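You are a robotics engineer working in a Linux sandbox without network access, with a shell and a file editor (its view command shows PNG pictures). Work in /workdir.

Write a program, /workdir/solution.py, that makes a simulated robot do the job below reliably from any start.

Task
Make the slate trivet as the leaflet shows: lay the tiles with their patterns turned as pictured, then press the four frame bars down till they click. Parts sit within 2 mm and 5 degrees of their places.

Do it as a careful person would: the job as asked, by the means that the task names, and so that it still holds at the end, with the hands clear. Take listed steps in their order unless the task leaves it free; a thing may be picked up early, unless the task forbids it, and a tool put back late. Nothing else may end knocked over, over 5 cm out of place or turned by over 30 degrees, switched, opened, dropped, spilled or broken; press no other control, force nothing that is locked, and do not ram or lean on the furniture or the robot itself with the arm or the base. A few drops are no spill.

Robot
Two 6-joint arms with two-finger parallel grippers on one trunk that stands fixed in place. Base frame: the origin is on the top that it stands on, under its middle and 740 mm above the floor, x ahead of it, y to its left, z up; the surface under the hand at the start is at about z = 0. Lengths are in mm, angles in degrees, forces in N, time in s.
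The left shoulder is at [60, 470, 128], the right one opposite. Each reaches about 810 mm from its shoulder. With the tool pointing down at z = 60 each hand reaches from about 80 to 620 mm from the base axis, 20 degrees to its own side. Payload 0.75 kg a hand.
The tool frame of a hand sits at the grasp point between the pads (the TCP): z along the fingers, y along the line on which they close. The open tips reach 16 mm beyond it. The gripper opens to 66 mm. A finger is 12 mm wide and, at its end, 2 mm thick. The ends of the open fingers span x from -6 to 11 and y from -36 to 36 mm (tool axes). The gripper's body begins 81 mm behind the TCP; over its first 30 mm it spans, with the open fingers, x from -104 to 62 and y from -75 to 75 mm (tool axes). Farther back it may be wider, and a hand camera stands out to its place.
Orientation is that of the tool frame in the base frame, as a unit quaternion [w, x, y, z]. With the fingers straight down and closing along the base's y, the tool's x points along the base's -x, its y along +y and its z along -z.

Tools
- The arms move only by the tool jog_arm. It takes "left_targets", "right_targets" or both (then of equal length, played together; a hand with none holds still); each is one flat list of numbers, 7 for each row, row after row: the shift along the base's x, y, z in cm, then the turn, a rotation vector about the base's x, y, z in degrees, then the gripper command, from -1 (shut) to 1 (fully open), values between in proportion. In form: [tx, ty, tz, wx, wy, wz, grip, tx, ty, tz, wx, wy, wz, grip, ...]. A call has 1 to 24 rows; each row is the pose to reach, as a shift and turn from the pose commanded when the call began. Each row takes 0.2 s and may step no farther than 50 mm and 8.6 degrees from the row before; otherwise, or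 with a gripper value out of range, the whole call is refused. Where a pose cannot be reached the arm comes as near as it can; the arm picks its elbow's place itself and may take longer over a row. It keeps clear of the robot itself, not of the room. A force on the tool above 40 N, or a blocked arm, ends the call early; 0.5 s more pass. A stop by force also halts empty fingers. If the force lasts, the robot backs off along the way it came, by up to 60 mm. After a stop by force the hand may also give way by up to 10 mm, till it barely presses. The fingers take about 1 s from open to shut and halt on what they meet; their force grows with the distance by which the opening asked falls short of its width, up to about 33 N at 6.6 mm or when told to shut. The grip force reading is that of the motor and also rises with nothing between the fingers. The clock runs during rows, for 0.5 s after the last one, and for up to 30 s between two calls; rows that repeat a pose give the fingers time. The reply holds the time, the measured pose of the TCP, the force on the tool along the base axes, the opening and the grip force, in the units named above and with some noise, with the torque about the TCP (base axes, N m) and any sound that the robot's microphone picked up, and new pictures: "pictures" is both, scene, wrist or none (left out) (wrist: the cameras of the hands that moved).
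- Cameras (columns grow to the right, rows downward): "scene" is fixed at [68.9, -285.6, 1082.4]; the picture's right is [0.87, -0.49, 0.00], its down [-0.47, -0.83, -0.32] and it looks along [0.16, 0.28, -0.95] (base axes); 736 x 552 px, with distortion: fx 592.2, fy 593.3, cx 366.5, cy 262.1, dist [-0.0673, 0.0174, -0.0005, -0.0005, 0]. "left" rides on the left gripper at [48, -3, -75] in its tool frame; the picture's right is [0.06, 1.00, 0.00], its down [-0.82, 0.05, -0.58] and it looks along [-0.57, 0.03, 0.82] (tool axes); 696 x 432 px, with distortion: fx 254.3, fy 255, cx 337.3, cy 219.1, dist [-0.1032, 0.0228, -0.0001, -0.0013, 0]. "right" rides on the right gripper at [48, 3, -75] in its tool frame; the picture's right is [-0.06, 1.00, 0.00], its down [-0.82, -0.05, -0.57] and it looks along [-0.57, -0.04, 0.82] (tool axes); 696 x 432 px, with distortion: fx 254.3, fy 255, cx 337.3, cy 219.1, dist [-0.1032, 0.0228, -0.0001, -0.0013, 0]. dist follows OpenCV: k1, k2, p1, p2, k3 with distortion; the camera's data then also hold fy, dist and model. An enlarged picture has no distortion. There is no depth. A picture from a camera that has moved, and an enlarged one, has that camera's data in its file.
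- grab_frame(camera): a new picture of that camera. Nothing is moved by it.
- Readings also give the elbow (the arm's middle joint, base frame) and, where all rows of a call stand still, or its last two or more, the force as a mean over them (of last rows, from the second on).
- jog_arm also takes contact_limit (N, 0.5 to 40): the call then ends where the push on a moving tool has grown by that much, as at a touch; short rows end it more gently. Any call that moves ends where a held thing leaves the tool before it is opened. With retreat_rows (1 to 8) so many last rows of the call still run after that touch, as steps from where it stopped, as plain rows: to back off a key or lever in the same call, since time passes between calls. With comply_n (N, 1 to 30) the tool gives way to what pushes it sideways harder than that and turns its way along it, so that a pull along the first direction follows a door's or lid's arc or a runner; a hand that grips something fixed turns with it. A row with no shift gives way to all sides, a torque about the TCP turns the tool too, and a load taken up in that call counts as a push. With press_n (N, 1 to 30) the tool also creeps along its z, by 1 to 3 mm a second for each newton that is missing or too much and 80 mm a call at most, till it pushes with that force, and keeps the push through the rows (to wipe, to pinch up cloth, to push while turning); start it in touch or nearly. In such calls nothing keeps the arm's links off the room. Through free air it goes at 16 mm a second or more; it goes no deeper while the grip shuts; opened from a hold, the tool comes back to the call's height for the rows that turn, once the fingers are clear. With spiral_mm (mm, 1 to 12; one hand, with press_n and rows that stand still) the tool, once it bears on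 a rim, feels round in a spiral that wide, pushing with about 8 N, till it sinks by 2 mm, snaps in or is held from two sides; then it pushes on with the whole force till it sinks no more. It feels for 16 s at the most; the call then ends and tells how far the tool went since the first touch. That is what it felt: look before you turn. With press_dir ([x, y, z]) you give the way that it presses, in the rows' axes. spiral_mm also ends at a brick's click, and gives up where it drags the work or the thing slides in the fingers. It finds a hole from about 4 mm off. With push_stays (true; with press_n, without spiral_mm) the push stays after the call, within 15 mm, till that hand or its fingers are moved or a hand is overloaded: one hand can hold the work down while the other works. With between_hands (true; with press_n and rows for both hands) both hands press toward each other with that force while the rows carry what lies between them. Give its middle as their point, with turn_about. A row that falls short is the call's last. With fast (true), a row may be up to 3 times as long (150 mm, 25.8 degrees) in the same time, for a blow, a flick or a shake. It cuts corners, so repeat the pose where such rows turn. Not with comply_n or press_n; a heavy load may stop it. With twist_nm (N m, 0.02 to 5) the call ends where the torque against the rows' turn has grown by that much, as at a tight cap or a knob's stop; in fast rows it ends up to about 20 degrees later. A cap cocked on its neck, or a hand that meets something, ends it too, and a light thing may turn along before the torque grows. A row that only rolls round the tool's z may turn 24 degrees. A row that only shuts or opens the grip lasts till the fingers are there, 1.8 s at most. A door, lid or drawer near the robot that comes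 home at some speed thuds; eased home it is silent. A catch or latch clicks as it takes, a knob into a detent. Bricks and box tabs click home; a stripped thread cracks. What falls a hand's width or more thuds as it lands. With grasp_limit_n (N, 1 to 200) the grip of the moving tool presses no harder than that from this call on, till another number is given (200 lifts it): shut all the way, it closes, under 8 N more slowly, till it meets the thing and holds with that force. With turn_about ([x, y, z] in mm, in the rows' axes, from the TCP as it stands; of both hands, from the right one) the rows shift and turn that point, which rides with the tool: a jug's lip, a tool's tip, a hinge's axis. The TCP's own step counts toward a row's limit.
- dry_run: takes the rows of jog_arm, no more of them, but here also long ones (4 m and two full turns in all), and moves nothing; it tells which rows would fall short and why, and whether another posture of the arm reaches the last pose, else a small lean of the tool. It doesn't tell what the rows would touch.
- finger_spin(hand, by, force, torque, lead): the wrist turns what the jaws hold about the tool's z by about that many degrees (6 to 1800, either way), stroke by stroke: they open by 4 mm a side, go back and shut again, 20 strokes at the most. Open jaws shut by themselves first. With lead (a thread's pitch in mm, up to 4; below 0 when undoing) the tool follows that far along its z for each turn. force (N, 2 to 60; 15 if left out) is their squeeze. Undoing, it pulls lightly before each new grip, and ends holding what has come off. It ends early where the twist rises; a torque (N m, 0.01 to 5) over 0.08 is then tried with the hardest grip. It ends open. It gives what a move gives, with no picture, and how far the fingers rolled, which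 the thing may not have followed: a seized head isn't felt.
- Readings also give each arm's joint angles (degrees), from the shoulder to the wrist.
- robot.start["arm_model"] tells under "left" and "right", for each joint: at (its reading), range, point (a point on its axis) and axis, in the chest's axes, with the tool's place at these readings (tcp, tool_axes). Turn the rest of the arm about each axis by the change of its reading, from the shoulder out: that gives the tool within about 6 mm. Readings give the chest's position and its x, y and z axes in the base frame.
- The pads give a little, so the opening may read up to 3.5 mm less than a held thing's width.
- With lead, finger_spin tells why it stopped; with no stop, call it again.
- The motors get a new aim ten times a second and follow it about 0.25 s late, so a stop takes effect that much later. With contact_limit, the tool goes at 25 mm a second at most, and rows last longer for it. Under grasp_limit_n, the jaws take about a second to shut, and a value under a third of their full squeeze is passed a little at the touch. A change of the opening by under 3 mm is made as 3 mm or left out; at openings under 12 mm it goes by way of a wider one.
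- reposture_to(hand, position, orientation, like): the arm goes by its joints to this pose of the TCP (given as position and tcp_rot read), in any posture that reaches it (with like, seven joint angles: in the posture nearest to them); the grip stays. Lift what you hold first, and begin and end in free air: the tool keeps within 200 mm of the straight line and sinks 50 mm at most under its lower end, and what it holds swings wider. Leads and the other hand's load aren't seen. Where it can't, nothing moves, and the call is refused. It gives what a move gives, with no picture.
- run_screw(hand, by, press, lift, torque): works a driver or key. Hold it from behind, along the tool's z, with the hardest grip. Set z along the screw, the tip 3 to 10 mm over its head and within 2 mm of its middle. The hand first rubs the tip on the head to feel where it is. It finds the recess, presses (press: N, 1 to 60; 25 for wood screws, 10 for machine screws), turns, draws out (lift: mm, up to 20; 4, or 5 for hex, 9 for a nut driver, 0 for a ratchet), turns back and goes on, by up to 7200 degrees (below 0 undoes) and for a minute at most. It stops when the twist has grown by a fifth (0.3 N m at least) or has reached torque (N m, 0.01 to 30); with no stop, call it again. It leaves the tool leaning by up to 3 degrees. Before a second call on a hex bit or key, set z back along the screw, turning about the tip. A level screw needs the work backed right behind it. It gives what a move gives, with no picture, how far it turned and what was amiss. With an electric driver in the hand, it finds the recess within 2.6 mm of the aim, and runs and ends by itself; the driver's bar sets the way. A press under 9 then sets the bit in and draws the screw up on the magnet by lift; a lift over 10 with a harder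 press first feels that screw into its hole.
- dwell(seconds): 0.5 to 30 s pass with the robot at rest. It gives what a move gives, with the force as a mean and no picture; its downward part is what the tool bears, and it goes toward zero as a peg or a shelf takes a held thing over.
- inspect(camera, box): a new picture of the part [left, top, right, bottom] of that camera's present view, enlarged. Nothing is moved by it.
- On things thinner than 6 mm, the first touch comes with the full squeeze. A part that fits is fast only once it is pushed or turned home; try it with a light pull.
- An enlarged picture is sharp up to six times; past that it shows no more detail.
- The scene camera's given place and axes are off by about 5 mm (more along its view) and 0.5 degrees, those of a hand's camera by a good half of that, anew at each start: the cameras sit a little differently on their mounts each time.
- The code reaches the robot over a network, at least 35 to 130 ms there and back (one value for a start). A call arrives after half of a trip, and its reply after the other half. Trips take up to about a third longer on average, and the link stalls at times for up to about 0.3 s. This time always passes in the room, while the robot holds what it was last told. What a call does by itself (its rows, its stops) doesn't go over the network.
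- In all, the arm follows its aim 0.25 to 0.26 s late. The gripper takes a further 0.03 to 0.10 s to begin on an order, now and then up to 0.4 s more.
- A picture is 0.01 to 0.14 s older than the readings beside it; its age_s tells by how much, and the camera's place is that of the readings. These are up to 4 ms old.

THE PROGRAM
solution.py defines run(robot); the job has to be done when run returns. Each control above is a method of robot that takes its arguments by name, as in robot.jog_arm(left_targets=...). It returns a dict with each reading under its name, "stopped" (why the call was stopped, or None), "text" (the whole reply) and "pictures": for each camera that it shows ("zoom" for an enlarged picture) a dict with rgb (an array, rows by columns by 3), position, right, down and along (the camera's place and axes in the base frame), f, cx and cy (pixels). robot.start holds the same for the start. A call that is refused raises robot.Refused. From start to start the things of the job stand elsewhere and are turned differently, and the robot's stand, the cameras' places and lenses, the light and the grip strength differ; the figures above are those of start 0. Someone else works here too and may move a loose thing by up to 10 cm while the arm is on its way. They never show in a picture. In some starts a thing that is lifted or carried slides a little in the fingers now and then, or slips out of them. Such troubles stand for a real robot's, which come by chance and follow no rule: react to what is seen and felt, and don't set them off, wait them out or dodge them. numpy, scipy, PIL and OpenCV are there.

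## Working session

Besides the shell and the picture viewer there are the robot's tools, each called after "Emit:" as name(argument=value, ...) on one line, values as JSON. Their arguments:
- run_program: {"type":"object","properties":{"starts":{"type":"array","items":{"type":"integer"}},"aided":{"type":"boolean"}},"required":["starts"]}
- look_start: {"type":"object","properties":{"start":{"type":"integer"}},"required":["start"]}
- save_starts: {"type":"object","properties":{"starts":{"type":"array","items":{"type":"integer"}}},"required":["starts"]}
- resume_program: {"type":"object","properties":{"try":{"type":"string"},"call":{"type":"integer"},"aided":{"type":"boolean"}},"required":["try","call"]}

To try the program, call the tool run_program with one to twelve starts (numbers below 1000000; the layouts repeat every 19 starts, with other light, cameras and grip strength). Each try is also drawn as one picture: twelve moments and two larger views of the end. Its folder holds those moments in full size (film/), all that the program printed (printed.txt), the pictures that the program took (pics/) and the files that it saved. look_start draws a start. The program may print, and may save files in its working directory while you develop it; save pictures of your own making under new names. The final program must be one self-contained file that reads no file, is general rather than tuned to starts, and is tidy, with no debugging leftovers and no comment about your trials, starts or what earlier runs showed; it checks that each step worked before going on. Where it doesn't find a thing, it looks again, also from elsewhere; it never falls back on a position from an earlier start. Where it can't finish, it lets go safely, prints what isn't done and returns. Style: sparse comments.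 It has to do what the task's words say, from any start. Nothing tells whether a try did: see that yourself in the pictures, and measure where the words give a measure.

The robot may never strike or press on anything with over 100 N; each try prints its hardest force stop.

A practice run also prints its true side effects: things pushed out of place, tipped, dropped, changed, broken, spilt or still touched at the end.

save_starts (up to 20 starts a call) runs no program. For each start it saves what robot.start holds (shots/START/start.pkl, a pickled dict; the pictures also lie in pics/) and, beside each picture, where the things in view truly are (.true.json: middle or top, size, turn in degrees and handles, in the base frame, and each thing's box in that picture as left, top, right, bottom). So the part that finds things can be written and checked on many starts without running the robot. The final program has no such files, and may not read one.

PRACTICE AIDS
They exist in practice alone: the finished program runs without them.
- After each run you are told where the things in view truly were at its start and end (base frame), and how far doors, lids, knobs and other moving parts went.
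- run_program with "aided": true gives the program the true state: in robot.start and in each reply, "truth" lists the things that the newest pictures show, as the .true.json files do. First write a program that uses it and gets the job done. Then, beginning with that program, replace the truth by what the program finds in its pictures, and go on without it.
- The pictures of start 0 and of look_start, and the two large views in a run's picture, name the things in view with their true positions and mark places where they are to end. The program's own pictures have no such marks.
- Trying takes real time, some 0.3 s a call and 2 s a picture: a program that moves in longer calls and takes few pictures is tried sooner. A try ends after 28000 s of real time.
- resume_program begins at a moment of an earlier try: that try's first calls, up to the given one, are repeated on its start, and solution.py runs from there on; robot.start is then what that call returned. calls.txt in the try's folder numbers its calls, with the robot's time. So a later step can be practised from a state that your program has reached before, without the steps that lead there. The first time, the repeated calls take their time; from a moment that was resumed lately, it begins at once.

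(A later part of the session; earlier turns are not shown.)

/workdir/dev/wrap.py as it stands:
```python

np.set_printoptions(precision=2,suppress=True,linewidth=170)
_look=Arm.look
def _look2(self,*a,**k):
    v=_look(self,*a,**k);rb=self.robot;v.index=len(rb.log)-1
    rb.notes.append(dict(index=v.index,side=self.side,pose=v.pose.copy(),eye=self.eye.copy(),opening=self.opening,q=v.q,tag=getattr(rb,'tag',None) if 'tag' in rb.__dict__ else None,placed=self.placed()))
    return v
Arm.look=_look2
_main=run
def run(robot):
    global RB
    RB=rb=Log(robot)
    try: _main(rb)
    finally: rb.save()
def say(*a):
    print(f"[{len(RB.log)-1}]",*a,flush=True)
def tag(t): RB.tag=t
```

```bash
cd /workdir/dev; wc -l p*.py wrap.py logw.py lib.py util.py; cat mk.sh; cat p1.py p2.py p3.py
```

```text
   79 p1.py
  158 p2.py
   79 p3.py
  217 p4.py
  196 p5.py
  120 p6.py
  467 p7.py
   31 pl.py
   14 plot.py
   17 wrap.py
   16 logw.py
   32 lib.py
   22 util.py
 1448 total
cd /workdir/dev; cat p1.py p2.py p3.py p4.py p5.py p6.py p7.py logw.py $1 wrap.py > ../solution.py; python3 -m py_compile ../solution.py
"""Lays the tiles of the slate trivet and presses its frame bars home.

Every part is found in pictures by fitting its edges. The hand cameras measure the
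part and the base together, so that the soft arms' errors drop out.
"""
import itertools

import cv2
import numpy as np
from scipy.spatial.transform import Rotation

X, Y, Z = np.eye(3)


# ---------------------------------------------------------------- poses

def pose(turn=(0, 0, 0), shift=(0, 0, 0)):
    """4x4 pose from a rotation vector in degrees and a shift in mm."""
    T = np.eye(4)
    T[:3, :3] = cv2.Rodrigues(np.radians(np.asarray(turn, float)))[0]
    T[:3, 3] = shift
    return T


def shifted(x=0.0, y=0.0, z=0.0):
    return pose(shift=(x, y, z))


def frame(axes, origin):
    """The pose whose x, y and z axes are nearest to those given."""
    u, _, vt = np.linalg.svd(np.array(axes, float).T)
    T = pose(shift=origin)
    T[:3, :3] = u @ vt
    return T


def inv(T):
    U = np.eye(4)
    U[:3, :3] = T[:3, :3].T
    U[:3, 3] = -T[:3, :3].T @ T[:3, 3]
    return U


def apply(T, points):
    return np.asarray(points, float) @ T[:3, :3].T + T[:3, 3]


def turn_of(T):
    return Rotation.from_matrix(T[:3, :3]).as_rotvec(degrees=True)


def gap(A, B):
    """Turn and shift, in the common frame's axes, that lead from pose A to pose B."""
    return turn_of(B[:3, :3] @ A[:3, :3].T), B[:3, 3] - A[:3, 3]


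def about(point, turn, shift=(0, 0, 0)):
    return pose(shift=np.add(point, shift)) @ pose(turn) @ pose(shift=np.negative(point))


def heading(T):
    return np.degrees(np.arctan2(T[1, 0], T[0, 0]))


def lean(T):
    return np.degrees(np.arccos(np.clip(T[2, 2], -1, 1)))


def wrap(angle, period=360.0):
    return (angle + period / 2) % period - period / 2


def length(v):
    return np.linalg.norm(v, axis=-1)


def unit(v):
    return v / (length(v)[..., None] + 1e-12)


# ---------------------------------------------------------------- edge fitting

class View:
    """One picture with its lens; `given` is the camera's pose as the robot reports it."""

    def __init__(self, picture):
        self.rgb = cv2.GaussianBlur(picture["rgb"].astype(np.float32), (0, 0), 0.7)
        self.size = np.array(self.rgb.shape[1::-1])
        self.focal = np.array([picture["f"], picture.get("fy", picture["f"])])
        self.centre = np.array([picture["cx"], picture["cy"]])
        self.dist = picture.get("dist")
        self.given = frame([picture[k] for k in ("right", "down", "along")], picture["position"])
        self.pose, self.q = self.given, None
        self.clear = np.ones(self.rgb.shape[:2], np.uint8)

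    def pixels(self, points):
        xy = np.clip(points[..., :2] / np.maximum(points[..., 2:], 1.0), -20, 20)
        if self.dist is not None:
            k1, k2, p1, p2, k3 = self.dist
            x, y = xy[..., 0], xy[..., 1]
            r = x * x + y * y
            g = 1 + r * (k1 + r * (k2 + r * k3))
            xy = np.stack([x * g + 2 * p1 * x * y + p2 * (r + 2 * x * x),
                           y * g + 2 * p2 * x * y + p1 * (r + 2 * y * y)], -1)
        return np.clip(xy * self.focal + self.centre, -2e4, 2e4)

    def colours(self, uv):
        maps = uv.reshape(len(uv), -1, 2).astype(np.float32)
        out = cv2.remap(self.rgb, maps, None, cv2.INTER_LINEAR, borderMode=cv2.BORDER_REPLICATE)
        return out.reshape(*uv.shape[:-1], 3)

    def shows(self, uv):
        inside = ((uv > 2) & (uv < self.size - 3)).all(-1)
        at = np.clip(np.rint(uv), 0, self.size - 1).astype(int)
        return inside & (self.clear[at[..., 1], at[..., 0]] > 0)

    def cover(self, points, margin):
        """Marks the outline of these points (camera frame), grown by margin px, as hidden."""
        hull = cv2.convexHull(np.rint(self.pixels(points)).astype(np.int32))
        cv2.fillConvexPoly(self.clear, hull, 0)
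        cv2.polylines(self.clear, [hull], True, 0, max(1, int(2 * margin)))

    def flat(self, xs, ys, z):
        """The plane at height z as seen from above: its colours, and where it shows."""
        grid = np.stack([*np.meshgrid(xs, ys, indexing="ij"), np.full((len(xs), len(ys)), z)], -1)
        points = apply(inv(self.pose), grid)
        uv = self.pixels(points)
        return self.colours(uv), self.shows(uv) & (points[..., 2] > 0.4 * length(points))


ANY, DARK, LIGHT = np.zeros(3), np.full(3, -0.58), np.full(3, 0.58)
WHITE, WOOD = np.array([0.0, 0.35, 0.94]), np.array([0.9, -0.3, -0.3])


def edge(a, b, outward, step, colour=ANY, weight=1.0):
    """Short pieces of the line a-b: middle, half span, outward side, colour step inward, weight."""
    a, b = np.asarray(a, float), np.asarray(b, float)
    n = max(1, int(round(length(b - a) / step)))
    middles = a + (np.arange(n)[:, None] + 0.5) / n * (b - a)
    rest = np.r_[0.45 * (b - a) / n, outward, colour, weight]
    return np.hstack([middles, np.tile(rest, (n, 1))])


def unhidden(points, eye, boxes, margin=0.6):
    """Which points the eye sees past the boxes, each given as (pose, size)."""
    seen = np.ones(len(points), bool)
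    for T, size in boxes:
        start = apply(inv(T), eye)
        ray = apply(inv(T), points) - start
        ray[abs(ray) < 1e-9] = 1e-9
        half = np.asarray(size) / 2 + margin
        a, b = (-half - start) / ray, (half - start) / ray
        near, far = np.minimum(a, b).max(1), np.maximum(a, b).min(1)
        seen &= ~((near < far) & (near < 1) & (far > 0))
    return seen


def edge_peaks(view, middle, span, normal, colour, reach, count):
    """Offsets along each normal, and strengths, of the sharpest colour steps within reach."""
    offsets = np.arange(-np.ceil(reach.max()) - 2, np.ceil(reach.max()) + 2.1)
    line = middle[:, None] + offsets[:, None] * normal[:, None]
    strip = line[:, None] + np.linspace(-1, 1, 7)[:, None, None] * span[:, None, None]
    profile = view.colours(strip).mean(1)
    step = profile[:, :-2] - profile[:, 2:]
    signed = (step * colour[:, None]).sum(2)
    slope = np.where(colour.any(1)[:, None], signed, length(step))
    level = profile[:, 1:-1].mean(2)
    slope = slope * (130 / (level + 30)) ** 0.5
    a, b, c = slope[:, :-2], slope[:, 1:-1], slope[:, 2:]
    where = offsets[2:-2] + 0.5 * (a - c) / np.minimum(a - 2 * b + c, -1e-6)
    peak = (b >= a) & (b > c) & (abs(where) <= reach[:, None]) & view.shows(line[:, 2:-2])
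    height = np.where(peak, np.maximum(b - 4, 0), 0)
    best = np.argsort(-height, 1)[:, :count]
    height = np.take_along_axis(height, best, 1)
    return np.clip(np.take_along_axis(where, best, 1), -999, 999), height / (height + 14)


class Fit:
    """A fitted pose, the share of its edges that the picture bears out, and its spread."""

    def __init__(self, T, support=0.0, pieces=0, spread=None, score=0.0):
        self.T, self.support, self.pieces, self.score = T, support, pieces, score
        self.spread = np.full(6, 99.0) if spread is None else spread


def fit(view, T, model, doubt, pivot=(0, 0, 0), boxes=(), tries=150):
    """Fits a model's pose T in the camera frame, starting from many guesses at once.

    model(eye) gives the edges seen from eye. doubt is the spread of T: turns about the
    pivot and shifts, in the model's axes. boxes (camera frame) may hide edges.
    """
    doubt = np.asarray(doubt, float)
    rng = np.random.default_rng(0)
    moved, result = np.zeros(6), Fit(T)
    for scale, starts in ((1.0, tries), (0.25, tries // 4), (0.0, 1)):
        now = T @ about(pivot, moved[:3], moved[3:])
        pieces = model(inv(now)[:3, 3])
        points = apply(now, pieces[:, :3])
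        middle = view.pixels(points)
        span = view.pixels(apply(now, pieces[:, :3] + pieces[:, 3:6])) - middle
        keep = (points[:, 2] > 25) & (length(span) > 0.8) & unhidden(points, np.zeros(3), boxes)
        keep &= view.shows(middle + span) & view.shows(middle - span)
        if keep.sum() < 8:
            return Fit(now)
        pieces, middle, span = pieces[keep], middle[keep], span[keep]
        normal = unit(span) @ np.array([[0.0, 1.0], [-1.0, 0.0]])
        outward = view.pixels(apply(now, pieces[:, :3] + 0.5 * pieces[:, 6:9])) - middle
        normal *= np.where((normal * outward).sum(1) < 0, -1, 1)[:, None]
        J = np.stack([((view.pixels(apply(T @ about(pivot, d[:3], d[3:]), pieces[:, :3])) - middle)
                       * normal).sum(1) / 0.01 for d in moved + 0.01 * np.eye(6)], 1)
        sway = np.minimum(scale * length(J * doubt), 28.0)
        where, strength = edge_peaks(view, middle, span, normal, pieces[:, 9:12],
                                     2.5 * sway + 3.0, 6 if scale else 2)
        weight = pieces[:, 12]
        guesses = rng.normal(size=(starts, 6)) * doubt * scale
        guesses[0] = 0
        widths = np.geomspace(np.full(len(J), 0.8), 0.8 + 0.45 * sway, 12 if scale else 5)[::-1]
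        for width in widths:
            miss = where - (guesses @ J.T)[..., None]
            near = strength * np.exp(-0.5 * (miss / width[:, None]) ** 2)
            share = near / (near.sum(2, keepdims=True) + 0.15)
            trust = share.sum(2) * weight / width ** 2
            pull = (share * miss).sum(2) * weight / width ** 2
            stiffness = np.einsum("sn,ni,nj->sij", trust, J, J, optimize=True) + np.diag(doubt ** -2.0)
            push = pull @ J - (guesses + moved) / doubt ** 2
            guesses = guesses + np.linalg.solve(stiffness, push[..., None])[..., 0]
        miss = where - (guesses @ J.T)[..., None]
        near = (strength * np.exp(-0.5 * (miss / (1.0 + 0.04 * sway[:, None])) ** 2)).max(2)
        scores = np.log1p(near / 0.15) @ weight - 0.5 * (((guesses + moved) / doubt) ** 2).sum(1)
        best = scores.argmax()
        moved = moved + guesses[best]
        result = Fit(T @ about(pivot, moved[:3], moved[3:]),
                     (near[best] > 0.15) @ weight / weight.sum(), len(J),
                     np.sqrt(np.diag(np.linalg.inv(stiffness[best]))), scores[best])
        result.dbg = (pieces, middle, normal, where, strength, miss[best], near[best])  # DEV
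    return result



# ---------------------------------------------------------------- the things
# World frame: origin in the middle of the base's top face, x away from the robot, z up.
# Hand frame: origin between the fingertips, z up the fingers, y along the jaws, camera at -x.

PITCH, RIB_WIDTH, RIB_TOP = 52.0, 2.45, 3.0
BASE = np.array([193.0, 245.0])
MAT_TOP, TABLE_TOP = -10.0, -22.0
MAT = np.array([(-187.0, -364.0), (112.0, 364.0)])
PEG_RADIUS, PEG_TOP, HOLE_RADIUS = 3.5, 11.0, 3.8
PEGS = {"short": (50.6, 114.4), "long": (88.45, 86.0)}
HOLES = {"short": 50.6, "long": 86.0}
TILE = np.array([48.0, 48.0, 10.0])
SIZES = {"sun": TILE, "rust": TILE, "gray": TILE, "corner": TILE,
         "short": np.array([157.0, 17.0, 12.0]), "long": np.array([243.0, 17.0, 12.0])}
SIGNS = list(itertools.product((-1, 1), repeat=2))
CORNERS = np.array(list(itertools.product((-0.5, 0.5), repeat=3)))
PEG_FEET = np.array([(a * x, b * y, 0.0) for x, y in PEGS.values() for a, b in SIGNS])


def base_edges(eye):
    found = []
    for axis, (n, m) in enumerate(((3, 4), (4, 3))):
        u, v = np.eye(3)[axis], np.eye(3)[1 - axis]
        for i, j, s in itertools.product(range(n + 1), range(m), (-1, 1)):
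            across = (i - n / 2) * PITCH + s * RIB_WIDTH / 2
            c = u * across + v * (j - (m - 1) / 2) * PITCH + Z * RIB_TOP
            facing = (eye[axis] - across) * s > 0
            found.append(edge(c - 21 * v, c + 21 * v, s * u, 10, WHITE, 0.5 if facing else 1.0))
        for s in (-1, 1):
            c, half = s * u * BASE[axis] / 2, BASE[1 - axis] / 2 - 28
            if (eye - c) @ u * s < 0:
                found.append(edge(c - half * v, c + half * v, s * u, 10, WOOD))
    for foot, s in itertools.product(PEG_FEET, (-1, 1)):
        side = s * unit(np.cross(Z, eye - foot))
        c = foot + side * PEG_RADIUS
        found.append(edge(c + Z, c + 7 * Z, side, 3, DARK))
    return np.vstack(found)


def part_edges(kind, eye):
    half, found = SIZES[kind] / 2, []
    for axis, (a, b) in itertools.product(range(3), SIGNS):
        along, u, v = np.eye(3)[axis], a * np.eye(3)[(axis + 1) % 3], b * np.eye(3)[(axis + 2) % 3]
        c = (u + v) * half
        facing = unit(eye - c) @ u, unit(eye - c) @ v
        if max(facing) > 0.02:
            reach = along * (half - 1.5)
            weight = 1.0 if c[2] * eye[2] > 0 else 0.35
            found.append(edge(c - reach, c + reach, u + v, 5 + half[axis] / 20, ANY, weight))
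    if kind in HOLES and abs(unit(eye)[2]) > 0.3:
        angles = np.radians(np.arange(0, 361, 45))
        rim = np.stack([np.cos(angles), np.sin(angles), 0 * angles], 1) * HOLE_RADIUS * 1.05
        for s, i in itertools.product((-1, 1), range(8)):
            c = np.array([s * HOLES[kind], 0, np.sign(eye[2]) * half[2]])
            found.append(edge(c + rim[i], c + rim[i + 1], unit(rim[i] + rim[i + 1]), 9, DARK))
    return np.vstack(found)


def finger_edges(opening):
    found = []
    for s in (-1, 1):
        far, near = np.array([5.03, s * opening / 2, 0]), np.array([-5.03, s * opening / 2, 0])
        outer = near + s * 1.1 * Y
        up_far, up_outer = np.array([0.263, s * 0.051, 1]), np.array([-0.208, s * 0.415, 1])
        found += [edge(near + 0.8 * X, far - 0.8 * X, -Z, 2.4, DARK, 2.0),
                  edge(far + up_far, far + 16 * up_far, X, 3, DARK),
                  edge(outer + up_outer, outer + 19 * up_outer, -X - Z, 3, DARK)]
    return np.vstack(found)


BLADE = np.array([(-5, 0, 0), (5, 0, 0), (-5, 1.2, 0), (5, 1.2, 0),
                  (-17, 25, 57), (-17, 3, 57), (20, 2.8, 56), (20, 25, 56)], float)
KNUCKLE = np.array([(-19, 6, 58), (-21, 38, 59), (-8, 60, 76), (20, 2.8, 56), (18, 4, 85), (18, 60, 85)])


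def finger_shapes(opening):
    return [(shape + Y * opening / 2) * (1, s, 1) for shape in (BLADE, KNUCKLE) for s in (-1, 1)]
```

```bash
cd /workdir/dev; cat p4.py p5.py
```

```text
# ---------------------------------------------------------------- the arms

class Trouble(Exception):
    """A step did not work out as it should."""


JOINTS = [0, 1, 3, 4, 5, 6]
PLAY = np.array([0.12, 0.6, 0.35, 0.15, 0.2, 0.15])
TIP = shifted(3.5, 0, 16) @ pose((0, 180, 0))
OPEN = 66.0
# Spread of an arm's unknowns: joint zeros, sag, hand mount, and the robot's pose in the world.
ARM_DOUBT = np.r_[[2.5] * 6, 0.3, 0.3, [0.4] * 3, [1.0] * 3, 0.05, 0.05, 2.0, 30, 30, 1.0]


class Arm:
    """One arm, moved in the world frame through a model that its camera keeps calibrated."""

    def __init__(self, robot, side):
        self.robot, self.side = robot, side
        self.sign = 1 if side == "left" else -1
        model = robot.start["arm_model"][side]
        chest = np.array(robot.start["chest position"])
        self.zero = np.array(model["at"], float)[JOINTS]
        self.limits = np.array(model["range"], float)[JOINTS]
        self.pivots = np.array(model["point"])[JOINTS] + chest
        self.axes = unit(np.array(model["axis"])[JOINTS])
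        self.tool = frame(model["tool_axes"], model["tcp"] + chest)
        self.stand, self.errors, self.sightings = np.eye(4), np.zeros(len(ARM_DOUBT)), []
        self.clicks, self.strains = 0, {}
        self.read(robot.start)
        self.aim, self.slack, self.bias, self.grip = self.q, np.zeros(6), np.zeros(6), OPEN
        self.mount = inv(self.chain(self.q)[0]) @ View(robot.start["pictures"][side]).given
        self.eye = inv(TIP) @ self.mount

    def chain(self, q):
        """The tool's pose and each joint's pivot and axis, in the robot's frame."""
        T, pivots, axes = np.eye(4), [], []
        for pivot, axis, angle in zip(self.pivots, self.axes, q - self.zero):
            pivots.append(apply(T, pivot))
            axes.append(T[:3, :3] @ axis)
            link = pose(axis * angle)
            link[:3, 3] = pivot - link[:3, :3] @ pivot
            T = T @ link
        return T @ self.tool, np.array(pivots), np.array(axes)

    def jacobian(self, q):
        T, pivots, axes = self.chain(q)
        return T, np.vstack([axes.T, np.radians(np.cross(axes, T[:3, 3] - pivots)).T])

    def placed(self, errors=None):
        """The robot's frame in the world."""
        errors = self.errors if errors is None else errors
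        return pose(errors[14:17], errors[17:]) @ self.stand

    def hand(self, q=None, errors=None):
        q = self.q if q is None else q
        errors = self.errors if errors is None else errors
        upper, fore = np.sin(np.radians(q[1] + 11)), np.cos(np.radians(q[1] + q[2] - 90))
        true = q + errors[:6] + np.r_[0, errors[6] * (upper + fore), errors[7] * fore, 0, 0, 0]
        return self.placed(errors) @ self.chain(true)[0] @ TIP @ pose(errors[8:11], errors[11:14])

    def joints_for(self, tool, q):
        """The joint readings, near q, at which the robot reports this tool pose."""
        for _ in range(4):
            T, J = self.jacobian(q)
            J = J / np.repeat([0.06, 0.04], 3)[:, None]
            miss = np.r_[gap(T, tool)] / np.repeat([0.06, 0.04], 3)
            q = q + np.linalg.solve(J.T @ J + 10 * np.eye(6), J.T @ miss)
        return q

    def read(self, reply):
        w, *xyz = reply[self.side + "_tcp_rot"]
        tool = frame(Rotation.from_quat([*xyz, w]).as_matrix().T, reply[self.side + "_position"])
        self.q = self.joints_for(tool, np.array(reply[self.side + "_joint angles"], float)[JOINTS])
        self.opening = reply[self.side + "_grip_width"]
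        self.force = np.array(reply[self.side + "_force"])
        self.clicks += "click" in reply["text"].lower()

    def solve(self, T, q=None):
        """Joints that put the hand at T, or None if it is out of reach."""
        robot = self.placed()
        if q is None:
            out = apply(inv(robot), apply(T, 200 * Z)) - self.pivots[1]
            bearing = -self.sign * np.degrees(np.arctan2(out[1], out[0]))
            q = np.array([bearing, 20, 80, 0, 80, wrap(bearing + self.sign * heading(T))])
        for _ in range(25):
            turn, shift = gap(self.hand(q), T)
            if length(turn) < 0.01 and length(shift) < 0.03:
                inside = (q > self.limits[:, 0] + 6) & (q < self.limits[:, 1] - 6)
                return q if inside.all() and q[2] > 30 else None
            J = self.jacobian(q + self.errors[:6])[1]
            tip = robot[:3, :3].T @ (shift + np.cross(np.radians(turn), T[:3, :3] @ TIP[:3, 3]))
            step = np.linalg.solve(J.T @ J + 1e-3 * np.eye(6), J.T @ np.r_[turn @ robot[:3, :3], tip])
            q = q + step * min(1, 20 / abs(step).max())
        return None

    def line(self, start, end, step=25.0):
        """Joints along the straight way between two postures."""
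        a, b = self.hand(start)[:3, 3], self.hand(end)[:3, 3]
        count = int(max(length(b - a) / step, abs(end - start).max() / 6)) + 1
        way = []
        for t in np.arange(1, count) / count:
            q = start + t * (end - start)
            T = self.hand(q)
            T[:3, 3] = a + t * (b - a)
            straight = self.solve(T, q)
            way.append(q if straight is None else straight)
        return way + [end]

    def send(self, aims):
        """Commands these joints, a row or more each."""
        rows, last = [], self.aim
        for aim in aims:
            turn, shift = gap(self.chain(last)[0], self.chain(aim)[0])
            count = int(max(length(turn) / 8, length(shift) / 45)) + 1
            rows += list(np.linspace(last, aim, count + 1)[1:])
            last = aim
        for first in range(0, len(rows), 20):
            start, targets = self.chain(self.aim)[0], []
            for aim in rows[first:first + 20]:
                turn, shift = gap(start, self.chain(aim)[0])
                targets += [*(shift / 10), *turn, self.grip / 33 - 1]
            reply = self.robot.jog_arm(**{self.side + "_targets": [float(v) for v in targets]})
            self.aim = aim
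            self.read(reply)
            if reply["stopped"]:
                self.aim, self.slack = self.q + self.bias, np.zeros(6)
                raise Trouble(f"the {self.side} arm was stopped: {reply['stopped']}")

    def follow(self, way, touching=False):
        """Runs through these joints, leading each by its friction. In free air it ends unloaded."""
        last, aims = self.aim - self.bias - self.slack if touching else self.q, []
        if not touching:
            self.bias = self.aim - self.q - self.slack
        for q in way:
            self.slack = np.clip(self.slack + 4 * (q - last), -PLAY, PLAY)
            aims.append(q + self.bias + self.slack)
            last = q
        aims += [aims[-1]] * 2
        if not touching:
            aims.append(aims[-1] - self.slack)
            self.slack = np.zeros(6)
        self.send(aims)
        if not touching:
            self.bias = self.aim - self.q

    def goal(self, T):
        q = self.solve(T, self.q)
        q = self.solve(T) if q is None else q
        if q is None:
            raise Trouble("a pose is out of reach")
        return q

    def go(self, T, within=3.0, rounds=4, step=20.0):
        """Moves the hand straight to T and corrects until it is within so many mm (or mm per axis)."""
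        goal = self.goal(T)
        for _ in range(rounds):
            self.follow(self.line(self.q, goal, step))
            turn, shift = gap(self.hand(), T)
            if (abs(shift) < within).all() and length(turn) < 0.7 * np.max(within):
                break

    def push(self, T, step=2.0):
        """Aims at T against what the hand touches; the soft joints turn the shortfall into force."""
        self.follow(self.line(self.aim - self.bias - self.slack, self.goal(T), step), touching=True)

    def relax(self):
        self.slack = np.zeros(6)
        self.send(np.linspace(self.aim, self.q + self.bias, 3)[1:])

    def set_grip(self, opening):
        self.grip = float(np.clip(opening, 0, OPEN))
        self.send([self.aim] * 3)

    def look(self, box=None):
        """A picture from the hand's camera; its `pose` is the camera's place in the world."""
        if box is None:
            picture = self.robot.grab_frame(camera=self.side)["pictures"][self.side]
        else:
            picture = self.robot.inspect(camera=self.side, box=[int(v) for v in box])["pictures"]["zoom"]
        view = View(picture)
        self.q = view.q = self.joints_for(view.given @ inv(self.mount), self.q)
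        view.pose = self.hand() @ self.eye
        for finger in finger_shapes(self.opening):
            view.cover(apply(inv(self.eye), finger), 0.012 * view.focal[0])
        return view

    def find_fingers(self):
        """Measures where the camera really sits from the open fingertips."""
        view = self.look((200, 110, 480, 284))
        view.clear[:] = 1
        found = fit(view, inv(self.mount) @ TIP, lambda eye: finger_edges(self.opening),
                    [0.3, 0.3, 0.3, 3.5, 3.5, 3.5], tries=600)
        say("fingers", self.side, found.support, inv(found.T)[:3, 3])  # DEV
        if found.support > 0.85:
            self.eye = inv(found.T)
        return found.support > 0.85

    def learn(self, view, base):
        """Refines the arm's model from a fit of the base in one of its pictures."""
        self.sightings = self.sightings[:4] + self.sightings[4:][-9:]
        noise = np.hypot(base.spread / 2, np.repeat([0.12, 0.35], 3))
        self.sightings.append((view.q, inv(base.T) @ inv(self.eye), noise))

        def misses(errors):
            return np.concatenate([np.r_[gap(self.hand(q, errors), seen)] / noise
                                   for q, seen, noise in self.sightings])

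        for _ in range(3 if len(self.sightings) < 5 else 1):
            miss = misses(self.errors)
            J = np.stack([misses(self.errors + d) - miss for d in np.diag(ARM_DOUBT * 1e-3)], 1) / 1e-3
            weight = 1 / (1 + (miss / 3) ** 2) if len(self.sightings) > 4 else np.ones(len(miss))
            self.errors = self.errors - ARM_DOUBT * np.linalg.solve(
                (J.T * weight) @ J + np.eye(J.shape[1]), (J.T * weight) @ miss + self.errors / ARM_DOUBT)
        view.pose, self.strains = self.hand(view.q) @ self.eye, {}


# ---------------------------------------------------------------- finding things

def spot_base(view):
    """The wooden base amid the green mat, in the frame of the view's pose; None if unseen."""
    xs, ys = np.arange(0, 660, 3.0), np.arange(-450, 450, 3.0)
    rgb, seen = view.flat(xs, ys, -TABLE_TOP)
    green = (rgb[..., 1] - rgb[..., 0]) / (rgb[..., 1] + rgb[..., 0] + 20)
    green = (np.clip((green - 0.02) / 0.07, -1, 1) * seen).astype(np.float32)
    grid = np.stack([*np.meshgrid(*[np.arange(-60, 61) * 3.0] * 2, indexing="ij"), np.zeros((121, 121))], -1)
    best, place = 0.6, None
    for yaw in range(-12, 13, 3):
        beyond = (abs(apply(pose(-Z * yaw), grid)[..., :2]) - BASE / 2).max(-1)
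        ring, rim = (beyond > 0) & (beyond < 20), (beyond < 0) & (beyond > -20)
        score = cv2.filter2D(green, -1, (ring / ring.sum() - rim / rim.sum()).astype(np.float32))
        i, j = np.unravel_index(score.argmax(), score.shape)
        if score[i, j] > best:
            best, place = score[i, j], pose(Z * yaw, (xs[i], ys[j], -TABLE_TOP))
    return place


class Part:
    """A tile or a bar. A sun's half disc lies at its +x, a corner's cream at its +x +y."""

    def __init__(self, kind, T, score=0.0):
        self.kind, self.T, self.score, self.size = kind, T, score, SIZES[kind]
        self.place = None

    def box(self):
        return self.T, self.size


def tones(rgb):
    """Redness, yellowness and lightness."""
    log = np.log(rgb + 8)
    return np.stack([log[..., 0] - log[..., 1], log[..., 1] - log[..., 2], log.mean(-1)], -1)


def read_pattern(view, T):
    """The kind of the tile at T, and T turned to match its pattern; None if it is no tile."""
    x, y = (a.ravel() for a in np.meshgrid(*[np.linspace(-20, 20, 17)] * 2))
    best, result = 1.0, None
    for quarter in range(4):
        turned = T @ pose(Z * 90 * quarter)
        uv = view.pixels(apply(inv(view.pose) @ turned, np.stack([x, y, 0 * x + TILE[2] / 2], 1)))
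        tone, seen = tones(view.colours(uv)), view.shows(uv)
        disc = np.hypot(x - 24, y)
        for kind, one, other, channel, least in (("corner", x + y > 4, x + y < -4, 2, 0.25),
                                                 ("sun", disc < 11, disc > 18, 0, 0.16)):
            one, other = tone[one & seen], tone[other & seen]
            if len(one) < 8 or len(other) < 8:
                continue
            contrast = (np.percentile(one[:, channel], 15) - np.percentile(other[:, channel], 85)) / least
            if contrast > best and abs(np.median(other[:, 0]) - 0.02) < 0.17:
                best, result = contrast, (kind, turned)
    if result or seen.sum() < 60:
        return result
    low, high = np.percentile(tone[seen], (8, 92), axis=0)
    if low[0] > 0.26:
        return "rust", T
    if low[0] > -0.16 and high[0] < 0.13 and high[1] < 0.07 and high[2] - low[2] < 0.5 and low[2] > 3.9:
        return "gray", T
    return None


def measure(view, kind, T, doubt, others=(), tries=150):
    """Fits a part near the world pose T; the result is a world pose too."""
    into = inv(view.pose)
    found = fit(view, into @ T, lambda eye: part_edges(kind, eye), doubt,
                boxes=[(into @ other.T, other.size) for other in others], tries=tries)
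    found.T = view.pose @ found.T
    return found


def resting_poses(kind, xy, yaw):
    """The ways in which a part seen at xy may lie: flat, on its side, or over the mat's edge."""
    size, flat = SIZES[kind], pose(Z * yaw, (*xy, 0))
    outside = np.r_[xy - np.clip(xy, MAT[0] + 14, MAT[1] - 14), 0]
    floors = [0.0 if (abs(xy) < BASE / 2 + 10).all() else MAT_TOP] * int(length(outside) < 26)
    floors += [TABLE_TOP] * int(length(outside) > 16)
    poses = [shifted(z=z + size[2] / 2) @ flat for z in floors]
    if kind in HOLES:
        poses += [shifted(z=z + size[1] / 2) @ flat @ pose(X * 90) for z in floors]
    if 0 < length(outside) < (85 if kind in HOLES else 50):
        hinge = unit(np.cross(Z, outside))
        turns = [hinge * 14, hinge * 26]
        if kind in HOLES:
            along, across = flat[:3, 0], flat[:3, 1]
            turns = [across * np.sign(across @ hinge) * a + along * np.sign(along @ hinge) * b
                     for a, b in ((7, 0), (4, 14), (2, 30))]
        poses += [about((*xy, MAT_TOP + 2), turn) @ shifted(z=MAT_TOP + 2) @ flat for turn in turns]
    return poses


def identify(view, kinds, xy, yaw, others=(), spread=4.0):
    """The part of one of these kinds that the view shows at about xy, or None."""
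    best = None
    for kind in kinds:
        doubt = (8, 3, 2, spread * 1.5, spread, spread) if kind in HOLES else (5, 5, 6, spread, spread, 3)
        for T in resting_poses(kind, np.asarray(xy, float), yaw):
            found = measure(view, kind, T, doubt, others)
            found = measure(view, kind, found.T, np.multiply(doubt, 0.5), others, 40)
            named = (kind, found.T) if kind in HOLES else read_pattern(view, found.T)
            merit = found.support + 0.2 * found.score / max(found.pieces, 1)
            if named and found.support > 0.7 and found.pieces > 14 and TABLE_TOP - 4 < found.T[2, 3] < 35:
                if best is None or merit > best.score:
                    best = Part(*named, merit)
    return best


def off_limits(points, robot):
    """Where, on the table, the leaflet and the robot's own feet stand."""
    own = apply(inv(robot), points)[..., :2]
    return ((length(own) < 58) | (length(abs(own) - (60, 470)) < 112) | (own[..., 0] < 20)
            | (abs(own[..., 1]) > 580) | (points[..., 0] > 230)
            | (points[..., 0] > 146) & (abs(points[..., 1]) < 225))


def typical(tone, expected, within):
    near = tone[abs(tone[:, 0] - expected[0]) < within, :2]
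    return np.median(near, 0) if len(near) > 300 else np.asarray(expected)


def proposals(views, robot, known=()):
    """Where colours that are neither mat nor wood hint at parts: (kinds, xy, yaw) each."""
    step, level = 1.5, -4.0
    xs, ys = np.arange(-400, 240, step), np.arange(-660, 660, step)
    grid = np.stack([*np.meshgrid(xs, ys, indexing="ij"), np.full((len(xs), len(ys)), level)], -1)
    free = ~off_limits(grid, robot)
    on_mat = ((grid[..., :2] > MAT[0]) & (grid[..., :2] < MAT[1])).all(-1)
    green = (cv2.erode(on_mat.astype(np.uint8), np.ones((17, 17))) > 0) & (abs(grid[..., :2]) > BASE / 2 + 14).any(-1)
    best = np.full(free.shape, 0.55)
    odd, red = np.zeros((2, *free.shape), np.uint8)
    for view in views:
        rgb, seen = view.flat(xs, ys, level)
        tone = tones(rgb)
        wood = typical(tone[~on_mat & free & seen], (0.19, 0.32), 0.1)
        mat = typical(tone[green & seen], wood - (0.37, 0.14), 0.1)
        redness, yellowness = tone[..., 0] - wood[0], tone[..., 1] - wood[1]
        reddish = (redness > 0) & (redness - 0.5 * yellowness > 0.075) | green & (redness > -0.04)
        pale = (tone[..., 0] > mat[0] + 0.075) & (redness + 0.5 * yellowness < -0.14)
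        steep = -unit(grid - view.pose[:3, 3])[..., 2] * (seen & free)
        use = steep > best
        best[use], red[use], odd[use] = steep[use], reddish[use], (reddish | pale)[use]
    for part in known:
        outline = (apply(part.T, CORNERS * (part.size + 3))[:, 1::-1] - (ys[0], xs[0])) / step
        for mask in (odd, red):
            cv2.fillConvexPoly(mask, cv2.convexHull(np.rint(outline).astype(np.int32)), 0)

    def disc(diameter):
        return cv2.getStructuringElement(cv2.MORPH_ELLIPSE, (int(diameter / step) | 1,) * 2)

    def world(column, row):
        return np.array([xs[0] + row * step, ys[0] + column * step])

    odd = cv2.morphologyEx(cv2.morphologyEx(odd, cv2.MORPH_CLOSE, disc(4)), cv2.MORPH_OPEN, disc(8))
    filled = cv2.filter2D(odd.astype(np.float32), -1, disc(56) / disc(56).sum())
    filled *= cv2.filter2D(odd.astype(np.float32), -1, disc(34) / disc(34).sum()) > 0.85
    smooth = cv2.GaussianBlur(odd.astype(np.float32), (0, 0), 2)
    slope = cv2.Sobel(smooth, -1, 0, 1) + 1j * cv2.Sobel(smooth, -1, 1, 0)
    hints, thin = [], red & odd
    while filled.max() > 0.55 and len(hints) < 30:
        row, column = np.unravel_index(filled.argmax(), filled.shape)
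        near = slope[max(row - 22, 0):row + 23, max(column - 22, 0):column + 23]
        hints.append((["rust"], world(column, row), np.degrees(np.angle((near ** 4).sum())) / 4))
        cv2.circle(filled, (int(column), int(row)), int(38 / step), 0, -1)
    thin &= 1 - cv2.dilate(cv2.morphologyEx(odd, cv2.MORPH_OPEN, disc(36)), disc(18))
    thin = cv2.morphologyEx(thin, cv2.MORPH_CLOSE, disc(12))
    for contour in cv2.findContours(thin, cv2.RETR_EXTERNAL, cv2.CHAIN_APPROX_NONE)[0]:
        middle, (a, b), angle = cv2.minAreaRect(contour)
        reach = max(a, b) * step
        if reach > 90:
            kinds = ["long"] * (reach > 175 or reach < 140) + ["short"] * (reach < 200)
            hints.append((kinds, world(*middle), 90 - angle if a > b else -angle))
    proposals.dbg = (odd, thin, best)  # DEV
    return hints


def parts_in(views, robot, known=()):
    """All parts, besides the known ones, that these views show."""
    parts = []
    for kinds, xy, yaw in proposals(views, robot, known):
        outline = apply(pose(Z * yaw, (*xy, -4)), np.vstack([CORNERS * s for s in (0.4, 0.8, 1.2)]) * SIZES[kinds[0]])

        def worth(view):
            share = view.shows(view.pixels(apply(inv(view.pose), outline))).mean()
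            return share and 4 * share + unit(view.pose[:3, 3] - outline.mean(0))[2]

        for view in sorted(filter(worth, views), key=worth, reverse=True)[:2]:
            part = identify(view, kinds, xy, yaw, known)
            if part and all(length(part.T[:3, 3] - other.T[:3, 3]) > 9 for other in [*parts, *known]):
                parts.append(part)
            if part:
                break
    return parts
```

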